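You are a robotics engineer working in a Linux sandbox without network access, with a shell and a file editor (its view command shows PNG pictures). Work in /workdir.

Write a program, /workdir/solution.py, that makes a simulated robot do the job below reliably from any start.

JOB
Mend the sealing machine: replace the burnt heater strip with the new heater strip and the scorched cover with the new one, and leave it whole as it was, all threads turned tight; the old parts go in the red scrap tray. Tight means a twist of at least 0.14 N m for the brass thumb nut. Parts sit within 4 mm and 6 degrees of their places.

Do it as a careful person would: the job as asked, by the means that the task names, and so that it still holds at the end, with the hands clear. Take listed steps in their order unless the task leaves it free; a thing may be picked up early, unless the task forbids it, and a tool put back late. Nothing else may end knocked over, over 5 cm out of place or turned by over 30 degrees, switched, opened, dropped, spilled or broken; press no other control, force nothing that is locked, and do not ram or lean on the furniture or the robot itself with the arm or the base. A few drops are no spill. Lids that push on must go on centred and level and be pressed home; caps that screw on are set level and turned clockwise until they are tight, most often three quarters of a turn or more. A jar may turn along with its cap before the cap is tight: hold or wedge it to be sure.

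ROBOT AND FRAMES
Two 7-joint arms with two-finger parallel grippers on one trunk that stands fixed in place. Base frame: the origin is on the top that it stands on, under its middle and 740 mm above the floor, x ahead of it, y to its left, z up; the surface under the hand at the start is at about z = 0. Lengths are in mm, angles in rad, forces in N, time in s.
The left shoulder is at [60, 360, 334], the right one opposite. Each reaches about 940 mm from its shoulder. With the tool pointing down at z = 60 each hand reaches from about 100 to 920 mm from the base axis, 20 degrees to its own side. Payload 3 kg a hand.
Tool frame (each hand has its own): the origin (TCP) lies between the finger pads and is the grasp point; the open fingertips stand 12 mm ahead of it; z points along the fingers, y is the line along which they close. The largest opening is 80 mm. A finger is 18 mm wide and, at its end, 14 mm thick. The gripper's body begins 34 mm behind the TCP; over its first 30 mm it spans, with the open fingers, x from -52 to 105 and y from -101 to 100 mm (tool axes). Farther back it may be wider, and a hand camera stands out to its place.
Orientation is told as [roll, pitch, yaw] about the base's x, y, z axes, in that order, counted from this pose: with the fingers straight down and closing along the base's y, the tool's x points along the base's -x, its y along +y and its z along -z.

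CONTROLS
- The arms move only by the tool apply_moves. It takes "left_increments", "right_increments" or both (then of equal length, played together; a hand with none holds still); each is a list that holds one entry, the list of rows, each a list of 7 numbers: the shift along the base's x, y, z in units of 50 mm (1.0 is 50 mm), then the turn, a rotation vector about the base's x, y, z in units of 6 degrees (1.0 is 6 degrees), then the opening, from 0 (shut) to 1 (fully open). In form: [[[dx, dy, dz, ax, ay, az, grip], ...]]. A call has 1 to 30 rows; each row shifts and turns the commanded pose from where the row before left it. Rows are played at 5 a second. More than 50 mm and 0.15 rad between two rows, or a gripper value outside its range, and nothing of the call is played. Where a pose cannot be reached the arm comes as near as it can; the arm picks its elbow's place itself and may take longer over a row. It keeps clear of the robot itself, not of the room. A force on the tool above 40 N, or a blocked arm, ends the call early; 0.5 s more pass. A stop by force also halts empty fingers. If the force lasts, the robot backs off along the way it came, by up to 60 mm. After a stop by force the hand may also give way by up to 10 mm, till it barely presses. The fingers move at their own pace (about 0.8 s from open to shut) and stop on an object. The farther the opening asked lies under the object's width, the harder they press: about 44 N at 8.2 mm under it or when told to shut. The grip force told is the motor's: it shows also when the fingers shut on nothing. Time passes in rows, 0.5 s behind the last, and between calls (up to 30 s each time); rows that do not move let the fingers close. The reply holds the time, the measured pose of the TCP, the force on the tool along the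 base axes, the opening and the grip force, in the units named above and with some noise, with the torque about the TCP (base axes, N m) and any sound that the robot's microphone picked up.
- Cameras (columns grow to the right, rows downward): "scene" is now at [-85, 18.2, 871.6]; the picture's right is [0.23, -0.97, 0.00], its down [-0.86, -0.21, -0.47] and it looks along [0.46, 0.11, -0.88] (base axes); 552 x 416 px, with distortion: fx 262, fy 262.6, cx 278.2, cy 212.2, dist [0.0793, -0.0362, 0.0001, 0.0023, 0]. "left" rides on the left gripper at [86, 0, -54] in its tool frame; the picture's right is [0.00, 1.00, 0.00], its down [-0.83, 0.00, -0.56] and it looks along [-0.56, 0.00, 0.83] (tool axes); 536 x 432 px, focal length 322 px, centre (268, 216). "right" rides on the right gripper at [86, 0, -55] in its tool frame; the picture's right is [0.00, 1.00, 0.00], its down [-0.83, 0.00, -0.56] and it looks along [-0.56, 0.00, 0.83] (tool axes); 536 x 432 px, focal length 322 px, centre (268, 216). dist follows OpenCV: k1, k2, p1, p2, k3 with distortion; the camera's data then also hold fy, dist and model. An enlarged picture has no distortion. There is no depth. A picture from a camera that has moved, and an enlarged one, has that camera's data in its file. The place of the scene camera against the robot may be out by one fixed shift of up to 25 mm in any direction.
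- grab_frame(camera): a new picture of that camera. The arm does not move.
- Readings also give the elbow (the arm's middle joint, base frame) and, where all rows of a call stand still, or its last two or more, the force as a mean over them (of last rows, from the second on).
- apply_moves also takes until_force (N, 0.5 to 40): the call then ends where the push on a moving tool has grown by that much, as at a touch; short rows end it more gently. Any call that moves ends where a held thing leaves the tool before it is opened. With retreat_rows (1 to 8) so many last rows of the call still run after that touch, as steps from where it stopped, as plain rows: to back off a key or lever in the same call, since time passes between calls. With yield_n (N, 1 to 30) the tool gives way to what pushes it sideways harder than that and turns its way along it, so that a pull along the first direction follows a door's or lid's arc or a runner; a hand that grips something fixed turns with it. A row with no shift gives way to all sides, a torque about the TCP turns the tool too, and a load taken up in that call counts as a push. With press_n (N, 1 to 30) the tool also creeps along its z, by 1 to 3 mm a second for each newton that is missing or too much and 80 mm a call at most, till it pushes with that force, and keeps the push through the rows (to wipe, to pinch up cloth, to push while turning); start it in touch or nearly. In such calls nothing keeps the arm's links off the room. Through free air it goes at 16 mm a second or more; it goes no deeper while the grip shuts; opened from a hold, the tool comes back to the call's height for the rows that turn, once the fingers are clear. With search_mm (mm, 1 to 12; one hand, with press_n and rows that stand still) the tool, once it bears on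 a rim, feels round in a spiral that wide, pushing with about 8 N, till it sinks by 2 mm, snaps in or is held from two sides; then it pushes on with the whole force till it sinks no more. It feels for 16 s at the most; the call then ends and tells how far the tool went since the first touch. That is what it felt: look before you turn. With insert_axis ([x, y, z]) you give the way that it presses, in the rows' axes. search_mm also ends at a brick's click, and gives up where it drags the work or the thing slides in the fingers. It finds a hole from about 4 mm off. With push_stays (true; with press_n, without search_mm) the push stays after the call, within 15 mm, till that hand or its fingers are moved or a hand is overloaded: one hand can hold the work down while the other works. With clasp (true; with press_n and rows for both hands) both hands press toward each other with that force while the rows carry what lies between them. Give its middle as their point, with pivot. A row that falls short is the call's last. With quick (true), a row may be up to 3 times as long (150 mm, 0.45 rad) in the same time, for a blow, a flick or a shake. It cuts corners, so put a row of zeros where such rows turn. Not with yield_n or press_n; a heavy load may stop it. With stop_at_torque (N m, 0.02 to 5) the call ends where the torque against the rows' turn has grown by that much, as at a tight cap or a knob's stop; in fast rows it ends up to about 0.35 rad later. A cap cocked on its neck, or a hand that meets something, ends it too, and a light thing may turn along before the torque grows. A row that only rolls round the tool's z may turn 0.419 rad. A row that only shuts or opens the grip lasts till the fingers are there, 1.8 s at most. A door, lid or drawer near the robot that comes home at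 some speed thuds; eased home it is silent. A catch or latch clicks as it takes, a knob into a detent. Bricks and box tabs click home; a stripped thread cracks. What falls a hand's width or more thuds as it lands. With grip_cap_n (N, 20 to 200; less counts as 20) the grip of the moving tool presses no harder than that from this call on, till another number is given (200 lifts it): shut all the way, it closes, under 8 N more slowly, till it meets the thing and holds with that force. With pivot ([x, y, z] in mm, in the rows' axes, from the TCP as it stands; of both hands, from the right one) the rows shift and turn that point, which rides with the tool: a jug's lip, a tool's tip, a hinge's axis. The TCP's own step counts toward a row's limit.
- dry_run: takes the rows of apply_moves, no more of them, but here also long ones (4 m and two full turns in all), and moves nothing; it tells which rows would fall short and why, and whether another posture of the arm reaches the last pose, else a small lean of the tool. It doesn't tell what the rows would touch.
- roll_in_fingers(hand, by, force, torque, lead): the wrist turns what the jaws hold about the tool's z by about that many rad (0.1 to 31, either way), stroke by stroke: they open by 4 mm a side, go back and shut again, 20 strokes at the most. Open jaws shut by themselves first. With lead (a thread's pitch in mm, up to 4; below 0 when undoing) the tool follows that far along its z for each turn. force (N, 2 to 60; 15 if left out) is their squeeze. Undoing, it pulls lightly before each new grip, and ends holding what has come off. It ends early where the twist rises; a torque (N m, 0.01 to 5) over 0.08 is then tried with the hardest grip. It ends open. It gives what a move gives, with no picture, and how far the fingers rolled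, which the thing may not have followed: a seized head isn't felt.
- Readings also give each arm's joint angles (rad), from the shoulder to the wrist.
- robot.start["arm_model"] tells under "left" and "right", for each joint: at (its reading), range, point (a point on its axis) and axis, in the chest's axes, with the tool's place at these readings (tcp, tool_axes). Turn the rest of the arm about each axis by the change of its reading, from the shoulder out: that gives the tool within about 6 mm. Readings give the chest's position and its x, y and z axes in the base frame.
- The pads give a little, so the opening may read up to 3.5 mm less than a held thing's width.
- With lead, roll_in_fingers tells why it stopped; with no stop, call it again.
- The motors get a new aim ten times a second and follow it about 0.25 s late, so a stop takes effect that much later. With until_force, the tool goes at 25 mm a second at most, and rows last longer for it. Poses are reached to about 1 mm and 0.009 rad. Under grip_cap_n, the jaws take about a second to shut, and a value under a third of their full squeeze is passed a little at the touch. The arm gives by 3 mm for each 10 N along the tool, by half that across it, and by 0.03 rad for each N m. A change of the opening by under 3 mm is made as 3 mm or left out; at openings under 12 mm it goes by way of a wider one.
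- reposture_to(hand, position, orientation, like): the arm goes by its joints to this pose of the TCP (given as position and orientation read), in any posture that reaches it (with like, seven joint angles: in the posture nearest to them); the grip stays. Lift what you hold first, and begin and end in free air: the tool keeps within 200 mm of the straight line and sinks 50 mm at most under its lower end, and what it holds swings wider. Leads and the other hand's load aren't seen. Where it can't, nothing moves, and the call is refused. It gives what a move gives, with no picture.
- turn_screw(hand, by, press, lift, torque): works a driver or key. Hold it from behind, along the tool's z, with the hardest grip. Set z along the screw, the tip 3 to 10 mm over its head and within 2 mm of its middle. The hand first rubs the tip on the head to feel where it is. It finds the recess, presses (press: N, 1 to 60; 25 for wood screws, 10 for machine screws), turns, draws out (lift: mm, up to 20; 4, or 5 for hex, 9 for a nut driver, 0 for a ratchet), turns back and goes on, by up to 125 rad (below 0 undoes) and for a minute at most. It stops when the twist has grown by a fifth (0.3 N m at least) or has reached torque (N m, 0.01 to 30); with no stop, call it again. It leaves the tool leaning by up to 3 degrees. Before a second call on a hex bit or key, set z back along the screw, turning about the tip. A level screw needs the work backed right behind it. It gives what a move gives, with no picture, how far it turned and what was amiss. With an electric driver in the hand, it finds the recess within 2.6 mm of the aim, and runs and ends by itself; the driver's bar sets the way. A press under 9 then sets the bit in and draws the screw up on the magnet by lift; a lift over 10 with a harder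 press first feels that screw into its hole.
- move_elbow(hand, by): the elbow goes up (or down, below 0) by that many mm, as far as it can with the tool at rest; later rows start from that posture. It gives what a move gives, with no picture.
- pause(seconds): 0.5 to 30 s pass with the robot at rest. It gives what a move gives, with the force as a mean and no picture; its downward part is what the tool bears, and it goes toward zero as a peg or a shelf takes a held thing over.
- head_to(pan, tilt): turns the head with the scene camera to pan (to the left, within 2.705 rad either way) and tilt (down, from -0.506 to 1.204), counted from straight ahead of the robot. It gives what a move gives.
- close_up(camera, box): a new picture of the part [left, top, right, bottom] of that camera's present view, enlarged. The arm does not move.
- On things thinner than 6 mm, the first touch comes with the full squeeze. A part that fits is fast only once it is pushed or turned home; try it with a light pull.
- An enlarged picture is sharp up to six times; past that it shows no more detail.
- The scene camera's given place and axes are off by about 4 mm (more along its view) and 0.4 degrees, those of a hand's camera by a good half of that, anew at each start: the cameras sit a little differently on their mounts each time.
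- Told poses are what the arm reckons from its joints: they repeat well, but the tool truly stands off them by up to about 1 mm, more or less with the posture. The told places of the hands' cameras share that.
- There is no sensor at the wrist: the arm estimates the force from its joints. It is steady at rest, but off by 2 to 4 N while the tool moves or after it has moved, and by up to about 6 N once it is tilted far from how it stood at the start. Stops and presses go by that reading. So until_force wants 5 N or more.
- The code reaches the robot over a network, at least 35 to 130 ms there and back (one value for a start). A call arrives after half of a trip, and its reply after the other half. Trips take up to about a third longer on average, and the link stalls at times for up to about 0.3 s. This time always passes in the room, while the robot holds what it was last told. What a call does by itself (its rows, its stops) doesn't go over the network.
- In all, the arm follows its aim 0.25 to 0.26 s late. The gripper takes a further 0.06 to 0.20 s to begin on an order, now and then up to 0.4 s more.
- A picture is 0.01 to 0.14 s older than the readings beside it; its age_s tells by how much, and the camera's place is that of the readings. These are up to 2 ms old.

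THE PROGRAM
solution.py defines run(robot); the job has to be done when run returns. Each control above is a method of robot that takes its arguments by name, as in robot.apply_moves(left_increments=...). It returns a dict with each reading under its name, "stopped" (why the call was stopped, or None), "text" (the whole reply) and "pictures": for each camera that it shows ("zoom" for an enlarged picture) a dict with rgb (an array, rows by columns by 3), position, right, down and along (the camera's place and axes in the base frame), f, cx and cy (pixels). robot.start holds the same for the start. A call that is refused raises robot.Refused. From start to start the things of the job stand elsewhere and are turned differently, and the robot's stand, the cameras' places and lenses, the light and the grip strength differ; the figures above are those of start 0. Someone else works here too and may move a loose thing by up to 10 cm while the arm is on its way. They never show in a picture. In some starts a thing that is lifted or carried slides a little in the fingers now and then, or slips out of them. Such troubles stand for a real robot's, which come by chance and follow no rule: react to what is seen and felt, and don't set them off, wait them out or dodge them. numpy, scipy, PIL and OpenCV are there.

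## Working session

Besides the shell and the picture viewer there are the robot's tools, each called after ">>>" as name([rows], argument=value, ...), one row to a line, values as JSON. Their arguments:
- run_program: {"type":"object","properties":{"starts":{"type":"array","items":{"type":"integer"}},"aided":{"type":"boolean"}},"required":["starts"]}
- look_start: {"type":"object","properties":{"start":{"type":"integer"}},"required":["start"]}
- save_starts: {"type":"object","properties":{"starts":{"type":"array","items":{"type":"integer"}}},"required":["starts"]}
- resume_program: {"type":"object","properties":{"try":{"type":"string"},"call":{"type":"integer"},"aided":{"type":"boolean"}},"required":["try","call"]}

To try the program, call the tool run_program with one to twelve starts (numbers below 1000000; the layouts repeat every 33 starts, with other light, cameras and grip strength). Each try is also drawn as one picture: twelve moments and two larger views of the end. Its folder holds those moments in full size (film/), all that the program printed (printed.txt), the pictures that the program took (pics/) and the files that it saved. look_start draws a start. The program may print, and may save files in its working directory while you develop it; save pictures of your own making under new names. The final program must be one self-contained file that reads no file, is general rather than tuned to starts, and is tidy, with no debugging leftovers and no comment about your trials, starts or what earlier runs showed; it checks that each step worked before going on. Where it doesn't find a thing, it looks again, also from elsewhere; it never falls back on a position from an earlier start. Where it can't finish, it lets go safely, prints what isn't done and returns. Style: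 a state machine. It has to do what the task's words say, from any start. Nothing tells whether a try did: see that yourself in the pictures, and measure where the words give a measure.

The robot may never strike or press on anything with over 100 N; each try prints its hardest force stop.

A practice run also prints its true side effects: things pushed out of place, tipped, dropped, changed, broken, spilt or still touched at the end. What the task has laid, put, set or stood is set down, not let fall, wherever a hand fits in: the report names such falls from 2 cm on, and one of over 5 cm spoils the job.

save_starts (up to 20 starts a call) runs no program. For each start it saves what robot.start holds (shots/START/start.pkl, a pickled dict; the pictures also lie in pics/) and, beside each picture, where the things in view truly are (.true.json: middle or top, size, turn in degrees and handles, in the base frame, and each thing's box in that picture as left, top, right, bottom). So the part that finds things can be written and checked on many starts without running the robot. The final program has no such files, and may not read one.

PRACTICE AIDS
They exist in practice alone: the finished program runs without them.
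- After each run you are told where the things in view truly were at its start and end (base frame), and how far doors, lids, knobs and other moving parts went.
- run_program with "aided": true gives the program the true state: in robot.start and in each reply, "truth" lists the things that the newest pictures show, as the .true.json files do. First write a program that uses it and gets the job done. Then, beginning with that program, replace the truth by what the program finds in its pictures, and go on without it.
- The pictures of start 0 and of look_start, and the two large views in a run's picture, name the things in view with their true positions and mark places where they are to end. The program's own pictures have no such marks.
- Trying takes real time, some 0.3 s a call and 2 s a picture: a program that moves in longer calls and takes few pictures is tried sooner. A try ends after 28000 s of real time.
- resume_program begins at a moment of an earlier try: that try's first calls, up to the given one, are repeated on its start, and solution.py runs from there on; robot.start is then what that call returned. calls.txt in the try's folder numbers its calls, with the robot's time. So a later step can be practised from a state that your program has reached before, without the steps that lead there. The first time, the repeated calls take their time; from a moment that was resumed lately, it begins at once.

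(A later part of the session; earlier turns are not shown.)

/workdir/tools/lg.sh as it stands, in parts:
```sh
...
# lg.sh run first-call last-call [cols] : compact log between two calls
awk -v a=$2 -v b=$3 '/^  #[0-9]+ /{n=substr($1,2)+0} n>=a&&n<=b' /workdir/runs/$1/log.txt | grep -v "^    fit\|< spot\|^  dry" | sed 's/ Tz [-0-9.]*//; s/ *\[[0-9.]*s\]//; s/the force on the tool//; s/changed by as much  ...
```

View /tmp/m1.png

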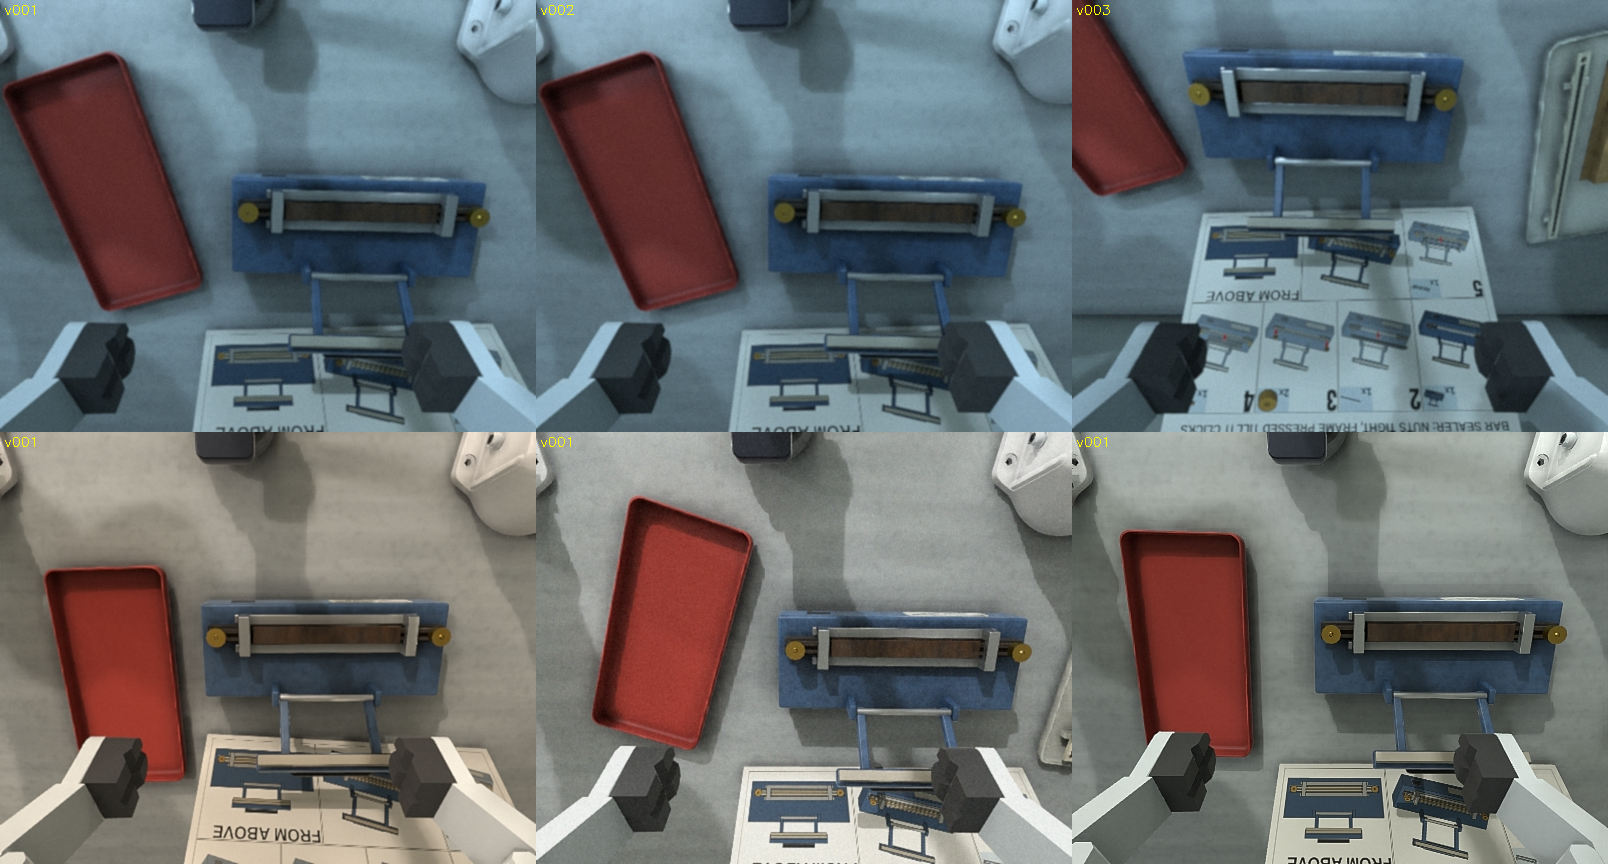

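```bash
cd /workdir; awk '/STATE find_tray/{f=1} f' runs/046_start318/log.txt | grep -v "^  dry\|route" | awk '!/fit / || (/fit/ && $0 ~ / s0\.[6-9]/)' | sed 's/ Tz [-0-9.]*//; s/ *\[[0-9.]*s\]//; s/^ *//' | cut -c1-170 | awk '/STATE retrieve/{r=1} /SOUGHT/{r=0} !(r && /fit /)' | head -100
```

```text
== STATE find_tray call 101 t 125.2
#103 130.1 R apply n18 [300.2, -142.1, 314.7] [ 0.1 30.2 -0.2] F [-1.3, -1.9, -1.0] w 80.0 q [0.4 0.2 0.4]   
fit scrap tray pic [4] d (-4.2 -1.1 0.0 | 0.0 -0.0 -0.02) s0.90 n76 sp [0.27 0.18 0.43] truth err [-3.  -3.7  0. ] 0.03 tilt None
fit scrap tray pic [4] d (0.9 -0.6 0.1 | 0.0 -0.0 -0.00) s0.88 n64 sp [0.4  0.19 0.5 ] truth err [30.5  5.9  0.1] 0.04 tilt None
== STATE frame_off call 104 t 130.1
#106 135.4 R apply n19 [249.7, 129.1, 152.4] [88.4  0.2 -0.4] F [-0.1, -0.4, 0.6] w 64.1 q [ 0.7  0.5 -0.2]   
< hover clip frame  -> (-15.0 0.0 13.5 | 180.0 0.0 180.00)
fit clip frame pic [5] d (1.4 -4.0 2.0 | 0.0 -0.0 0.04) s0.82 n66 sp [0.16 0.06 0.22] truth err [ 2.5 -1.   2. ] -0.32 tilt 0
fit clip frame pic [5] d (-0.2 0.1 1.5 | 0.0 -0.0 -0.18) s0.73 n64 sp [0.16 0.07 0.31] truth err [ 2.8 -1.   1.5] -0.54 tilt 0
fit clip frame pic [5] d (2.5 0.1 2.0 | 0.0 -0.0 -0.14) s0.71 n57 sp [0.13 0.07 0.25] truth err [ 2.9 10.7  2. ] -0.50 tilt 0
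fit clip frame pic [5] d (-4.5 0.6 2.1 | 0.0 -0.0 -0.03) s0.80 n67 sp [0.68 0.06 0.35] truth err [  2.2 -15.8   2.1] -0.39 tilt 0
< spot clip frame -> 4.33
#108 137.0 R apply n3 [253.9, 130.6, 99.5] [88.4  0.2 -0.4] F [0.2, -0.1, 0.8] w 64.1 q [ 0.7  0.4 -0.1]   
fit clip frame pic [6] d (-2.9 -0.5 2.1 | -0.0 -0.0 0.17) s0.94 n76 sp [0.04 0.05 0.23] truth err [ 2.9 -3.9  2.1] -0.15 tilt 0
< spot clip frame -> 3.27
#110 138.6 R apply n4 [254.8, 127.8, 99.0] [88.9  0.2 -0.4] F [0.4, -0.8, -0.7] w 64.1 q [ 0.7  0.4 -0.1]   
#111 140.0 R apply n4 [256.0, 127.7, 99.9] [88.9 -0.1  0.2] F [0.1, -1.4, 0.1] w 64.1 q [ 0.7  0.4 -0.2]   
#112 141.4 R apply n4 [256.5, 126.5, 99.2] [88.9  0.2 -0.4] F [0.2, -0.3, 0.5] w 64.1 q [ 0.7  0.4 -0.1]   
#113 145.8 R apply n19 [256.4, 126.8, 68.1] [88.9  0.2 -0.4] F [-0.5, -0.9, 0.5] w 64.1 q [ 0.8  0.4 -0.1] {'until_force': 8.0}  
fit clip frame pic [7] d (0.5 -0.6 0.6 | 0.0 0.0 -0.17) s0.62 n48 sp [0.05 0.07 0.16] truth err [ 3.5 -3.4  0.6] -0.32 tilt 0
fit clip frame pic [7] d (0.5 -0.6 0.6 | 0.0 0.0 1.17) s0.62 n48 sp [0.05 0.07 0.16] truth err [ 3.5 -3.4  0.6] -0.32 tilt 0
PRINT frame_off: the clip frame is not seen where it was left.
== STATE retrieve call 114 t 145.8
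#115 148.5 R apply n6 [256.4, 126.5, 117.8] [88.9  0.2 -0.4] F [0.0, 0.6, -0.7] w 64.1 q [ 0.7  0.5 -0.2]   
#117 153.0 R apply n19 [278.5, 144.6, 287.2] [-0.1 30.4 -0.5] F [-1.3, -2.3, -1.2] w 80.0 q [0.7 0.4 0.9]   
#120 159.3 R apply n9 [278.4, 55.1, 286.6] [-0.1 30.3 -0.5] F [-0.9, -2.0, -0.7] w 80.0 q [0.6 0.3 0.7]   
#123 166.0 R apply n11 [198.7, 144.5, 286.9] [-0.1 30.3 -0.5] F [0.3, -1.0, -1.4] w 80.0 q [0.7 0.4 1. ]   
SOUGHT clip frame lie 0 (252.2 143.0 60.0 | -2.0 0.5 88.63) truth err [-1.8 -3.   6. ] -0.37 tilt 0
< seek clip frame  -> None
== STATE regroup call 124 t 166.0
#126 183.6 L apply n6 [520.0, 439.9, 419.7] [ 0.1 -0.1  0. ] F [0.8, 1.7, -1.1] w 80.0 q [ 0.9 -0.9  0.2]   
#127 184.4 L repos n0 [520.0, 439.9, 419.7] [ 0.1 -0.1  0. ] F [0.8, 1.7, -1.2] w 80.0 q [ 0.9 -0.9  0.2]   
#129 190.0 R apply n24 [398.7, -250.3, 349.8] [-0.1  0.1 -0.1] F [0.4, 0.0, -0.8] w 80.0 q [ 0.3 -0.   0.3]   
#130 190.9 R repos n0 [400.0, -249.7, 349.7] [-0.1  0.1 -0.1] F [-0.9, -0.9, -1.2] w 80.0 q [0.3 0.  0.3]   
== STATE frame_off call 130 t 190.9
#132 196.4 R apply n22 [252.0, 127.9, 159.5] [88.7  0.2 -2.1] F [-0.6, -0.4, 0.1] w 64.1 q [ 0.8  0.4 -0.2]   
< hover clip frame  -> (-15.0 0.0 13.5 | 180.0 0.0 180.00)
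fit clip frame pic [11] d (-0.8 -4.7 -0.8 | -0.0 -0.0 -0.10) s0.89 n77 sp [0.12 0.06 0.29] truth err [ 2.9 -3.9  5.4] -0.47 tilt 0
fit clip frame pic [11] d (0.9 -0.1 -1.1 | -0.0 -0.0 0.04) s0.93 n80 sp [0.11 0.05 0.23] truth err [ 2.8 -3.6  4.9] -0.34 tilt 0
fit clip frame pic [11] d (0.7 -0.4 -0.9 | -0.0 -0.0 0.02) s0.75 n66 sp [0.1  0.06 0.25] truth err [3.1 8.1 5.1] -0.35 tilt 0
fit clip frame pic [11] d (-2.4 0.2 -1.2 | -0.0 -0.0 0.05) s0.82 n71 sp [0.58 0.05 0.3 ] truth err [  2.5 -18.9   4.8] -0.32 tilt 0
fit clip frame pic [11] d (0.3 0.6 -0.8 | -0.0 -0.0 0.02) s0.62 n51 sp [0.29 0.07 0.3 ] truth err [ 3.6 31.8  5.2] -0.35 tilt 0
< spot clip frame -> 4.91
#134 198.0 R apply n3 [255.2, 126.5, 107.2] [88.7  0.3 -2.1] F [-0.3, -1.2, 0.9] w 64.1 q [ 0.8  0.3 -0.1]   
fit clip frame pic [12] d (-1.1 0.5 -1.4 | 0.0 0.0 -0.06) s0.72 n62 sp [0.07 0.04 0.22] truth err [ 2.4 -5.   4.8] -0.53 tilt 0
fit clip frame pic [12] d (1.0 1.0 0.3 | -0.0 0.0 0.08) s0.83 n66 sp [0.06 0.05 0.24] truth err [ 1.8 -4.4  6.5] -0.40 tilt 0
fit clip frame pic [12] d (0.7 -0.9 -0.3 | -0.0 -0.0 0.05) s0.66 n50 sp [0.12 0.14 0.52] truth err [14.3 -4.7  5.8] -0.43 tilt 0
fit clip frame pic [12] d (-1.7 -1.8 -0.2 | -0.0 0.0 0.00) s0.60 n43 sp [1.42 0.17 0.59] truth err [ 13.6 -28.2   5.9] -0.47 tilt 0
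< spot clip frame -> 1.31
#136 200.1 R apply n4 [254.8, 125.5, 106.9] [88.7  0.3 -2.1] F [-1.0, -0.6, -0.3] w 64.1 q [ 0.8  0.3 -0.1]   
#137 201.5 R apply n4 [254.6, 126.6, 106.0] [88.7  0.3 -2.1] F [0.6, 0.0, 0.2] w 64.1 q [ 0.8  0.3 -0.1]   
#138 205.9 R apply n19 [255.4, 126.8, 74.5] [88.4  0.4 -1.8] F [0.5, -0.2, 0.6] w 64.1 q [ 0.9  0.3 -0.1] {'until_force': 8.0}  
fit clip frame pic [13] d (0.2 -1.4 -0.7 | 0.0 -0.0 0.09) s0.72 n55 sp [0.03 0.05 0.1 ] truth err [ 3.8 -4.9  5.5] -0.44 tilt 0
fit clip frame pic [13] d (0.4 -1.4 -0.2 | 0.0 -0.0 0.26) s0.71 n53 sp [0.03 0.04 0.08] truth err [ 3.7 -4.6  5.9] -0.27 tilt 0
fit clip frame pic [13] d (0.3 -1.7 -0.2 | -0.0 -0.0 0.25) s0.60 n40 sp [3.86 0.03 0.09] truth err [  2.5 -60.2   5.9] -0.28 tilt 0
< spot clip frame -> 1.6
< close_in clip frame  -> True
#140 208.4 R apply n2 [256.2, 126.7, 76.3] [88.3  0.3 -1.4] F [0.0, -0.1, 4.8] w 20.0 q [ 0.8  0.3 -0.1]   {'heard': 'pop'}
#141 210.2 R apply n2 [256.5, 126.6, 76.4] [88.4  0.3 -1.4] F [-0.6, 1.1, -0.7] w 64.4 q [ 0.8  0.3 -0.1]   
< close_on clip frame -> False
#142 211.6 R apply n4 [252.6, 127.0, 159.3] [88.4  0.5 -2. ] F [-0.2, -1.4, -1.2] w 64.4 q [ 0.8  0.4 -0.2]   
#144 213.6 R apply n6 [257.7, 145.8, 159.3] [88.4  0.5 -2.1] F [-0.3, -0.7, -0.2] w 64.4 q [ 0.8  0.4 -0.2]   
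< hover clip frame  -> (5.0 0.0 13.5 | 180.0 0.0 180.00)
fit clip frame pic [14] d (-1.4 -0.7 -0.4 | -0.0 -0.0 0.12) s0.89 n75 sp [0.58 0.05 0.3 ] truth err [ 2.4 -5.3  4.8] -0.32 tilt 0
fit clip frame pic [14] d (0.6 -0.5 -0.5 | -0.0 -0.0 0.15) s0.88 n73 sp [0.51 0.04 0.28] truth err [ 2.2 -6.3  4.7] -0.28 tilt 0
fit clip frame pic [14] d (1.5 0.8 -0.5 | -0.0 -0.0 0.15) s0.87 n66 sp [0.55 0.05 0.29] truth err [2.5 6.6 4.7] -0.29 tilt 0
fit clip frame pic [14] d (-0.6 -0.3 -0.5 | -0.0 -0.0 0.15) s0.86 n67 sp [0.48 0.05 0.29] truth err [  2.  -15.    4.7] -0.29 tilt 0
fit clip frame pic [14] d (-0.2 0.6 -0.5 | -0.0 -0.0 0.14) s0.68 n56 sp [0.4  0.05 0.25] truth err [ 2.6 11.   4.6] -0.29 tilt 0
< spot clip frame -> 1.78
#146 215.2 R apply n3 [257.2, 144.1, 106.3] [88.9  0.5 -2.1] F [0.7, 0.5, 1.1] w 64.4 q [ 0.8  0.4 -0.1]   
fit clip frame pic [15] d (-0.5 0.1 -1.4 | 0.0 -0.0 0.08) s0.83 n67 sp [0.65 0.03 0.15] truth err [ 2.3 -5.8  3.8] -0.24 tilt 0
fit clip frame pic [15] d (4.6 0.3 -1.7 | -0.0 -0.0 0.05) s0.84 n67 sp [0.44 0.03 0.13] truth err [ 2.2 -6.7  3.5] -0.27 tilt 0
fit clip frame pic [15] d (-0.3 0.0 -1.7 | 0.0 -0.0 0.05) s0.73 n55 sp [3.87 0.03 0.13] truth err [2.4 1.9 3.5] -0.27 tilt 0
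fit clip frame pic [15] d (4.9 0.6 -1.7 | -0.0 -0.0 0.04) s0.68 n58 sp [0.45 0.03 0.13] truth err [  1.9 -18.4   3.5] -0.28 tilt 0
fit clip frame pic [15] d (1.3 0.8 -1.7 | 0.0 -0.0 0.05) s0.74 n56 sp [0.47 0.03 0.13] truth err [  1.6 -32.5   3.5] -0.27 tilt 0
fit clip frame pic [15] d (2.6 -0.5 -1.7 | 0.0 -0.0 0.06) s0.72 n54 sp [0.43 0.03 0.13] truth err [  1.5 -40.3   3.5] -0.26 tilt 0
fit clip frame pic [15] d (1.7 -1.0 0.2 | -0.0 -0.0 -0.04) s0.76 n53 sp [1.32 0.16 0.55] truth err [ 14.  -11.1   5.4] -0.36 tilt 0
< spot clip frame -> 0.64
#148 217.1 R apply n4 [257.1, 144.1, 106.6] [88.9  0.5 -2.1] F [-0.7, -0.6, 0.8] w 64.4 q [ 0.8  0.4 -0.1]   
#149 218.5 R apply n4 [257.1, 144.4, 105.9] [88.9  0.5 -2.1] F [0.5, -0.6, 0.3] w 64.4 q [ 0.8  0.4 -0.1]   
#150 222.9 R apply n19 [258.7, 144.7, 74.4] [88.9  0.5 -2.1] F [0.0, -1.1, 0.1] w 64.4 q [ 0.9  0.3 -0.1] {'until_force': 8.0}  
fit clip frame pic [16] d (0.0 -1.1 0.7 | -0.0 -0.0 0.04) s0.65 n44 sp [4.   0.04 0.08] truth err [ 3.4 -5.8  6. ] -0.20 tilt 0
fit clip frame pic [16] d (-0.0 -1.4 1.0 | 0.0 0.0 0.02) s0.67 n44 sp [4.   0.04 0.07] truth err [3.7 3.2 6.2] -0.22 tilt 0
fit clip frame pic [16] d (0.5 -1.7 1.0 | -0.0 0.0 0.02) s0.63 n43 sp [3.77 0.03 0.08] truth err [  2.5 -51.8   6.2] -0.22 tilt 0
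< spot clip frame -> 1.2
< close_in clip frame  -> True
#152 225.3 R apply n2 [256.4, 144.8, 74.0] [88.8  0.6 -1.6] F [-5.9, -0.5, 1.5] w 45.2 q [ 0.9  0.3 -0.1]   
< close_on clip frame -> True
#153 227.8 R apply n17 [258.6, 145.0, 89.7] [88.7  0.4 -1.8] F [-0.2, -1.2, -0.9] w 19.7 q [ 0.8  0.3 -0.1] {'until_force': 32} stopped in row 11 (right hand): the held t
PRINT frame_off: the clip frame has left the fingers.
== STATE retrieve call 153 t 227.8
#154 229.6 R apply n6 [258.3, 144.7, 139.6] [88.8  0.4 -1.9] F [0.7, 0.2, -0.9] w 0.0 q [ 0.8  0.4 -0.2]   
#156 235.1 R apply n19 [282.9, 142.1, 287.1] [ 0.2 29.8  0.1] F [-0.2, -2.1, -1.4] w 79.5 q [0.7 0.3 0.9]   
#159 242.1 R apply n9 [282.2, 52.1, 287.1] [ 0.2 29.8  0. ] F [-2.1, -1.3, -1.8] w 79.5 q [0.7 0.3 0.7]   
#162 248.8 R apply n11 [202.4, 141.6, 286.6] [ 0.2 29.8  0.1] F [-0.4, -0.8, -2.1] w 79.5 q [0.8 0.4 0.9]   
SOUGHT clip frame lie 0 (273.8 142.8 67.4 | 31.4 -0.1 89.21) truth err [-8.2 -2.2 15.4] 0.21 tilt 30
< seek clip frame  -> None
== STATE regroup call 163 t 248.8
#165 265.7 L apply n6 [520.0, 439.8, 419.7] [ 0.1 -0.1  0. ] F [1.4, 2.1, -1.1] w 80.0 q [ 0.9 -0.9  0.2]   
#166 266.5 L repos n0 [519.9, 440.1, 419.7] [ 0.2 -0.1 -0.1] F [1.7, 2.2, -1.1] w 80.0 q [ 0.9 -0.9  0.2]   
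```

View /tmp/m1.png

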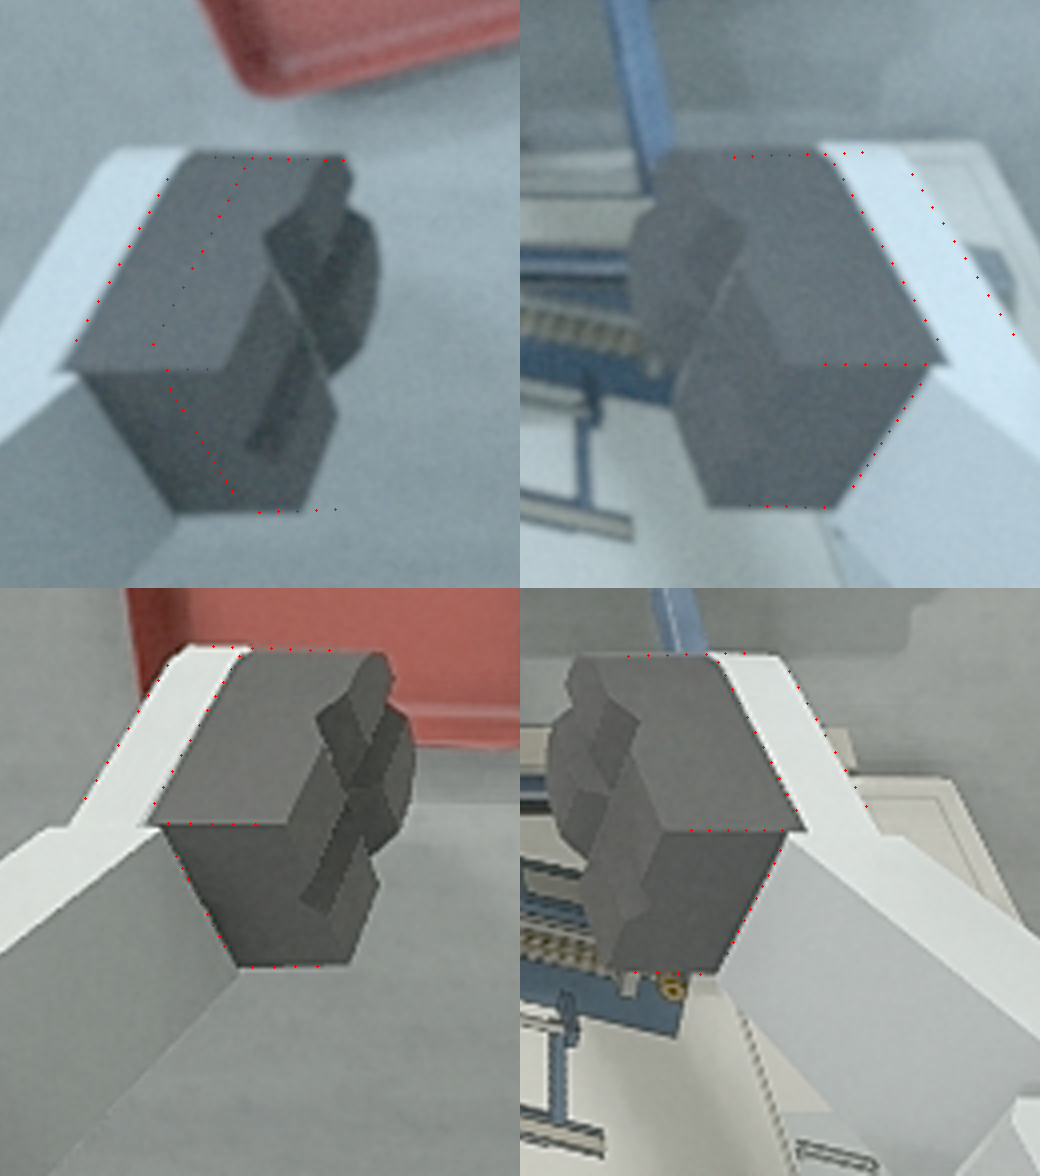

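```bash
cd /workdir; ls; ls src tools runs | head -120
```

```text
bak
pics
runs
shots
solution.py
src
start0
tools
runs:
002_start1
004_start0
005_start0
006_start0
007_start0
008_start0
009_start0
010_start0
011_start0
011_start1
011_start24
012_start0
013_start0
013_start24
013_start3
014_start30
015_start0
015_start14
015_start24
015_start3
016_start14
017_start0
018_start0
019_start0
020_start0
021_start0
022_start0
023_start0
024_start0
025_start0
026_start1
026_start13
026_start24
026_start3
026_start32
026_start9
027_start13
027_start18
027_start2
027_start20
027_start23
027_start24
027_start3
027_start30
027_start31
027_start5
027_start7
027_start9
028_start0
028_start23
028_start24
028_start3
028_start30
028_start31
028_start32
028_start7
029_start0
029_start1
029_start10
029_start13
029_start2
029_start24
029_start3
029_start31
029_start4
029_start6
029_start7
029_start8
030_start11
030_start12
030_start14
030_start15
030_start16
030_start17
030_start19
030_start21
030_start22
030_start25
030_start26
030_start27
031_start1001
031_start1002
031_start1004
031_start1005
031_start1006
031_start1007
031_start1009
031_start1011
031_start1012
031_start1015
031_start995
031_start999
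032_start0
032_start3
033_start0
033_start10
033_start12
033_start15
033_start17
033_start2
033_start21
033_start25
033_start28
033_start31
033_start4
033_start7
034_start100
034_start101
034_start102
034_start103
034_start104
034_start105
034_start106
034_start107
034_start108
034_start109
034_start110
034_start111
035_start0
```

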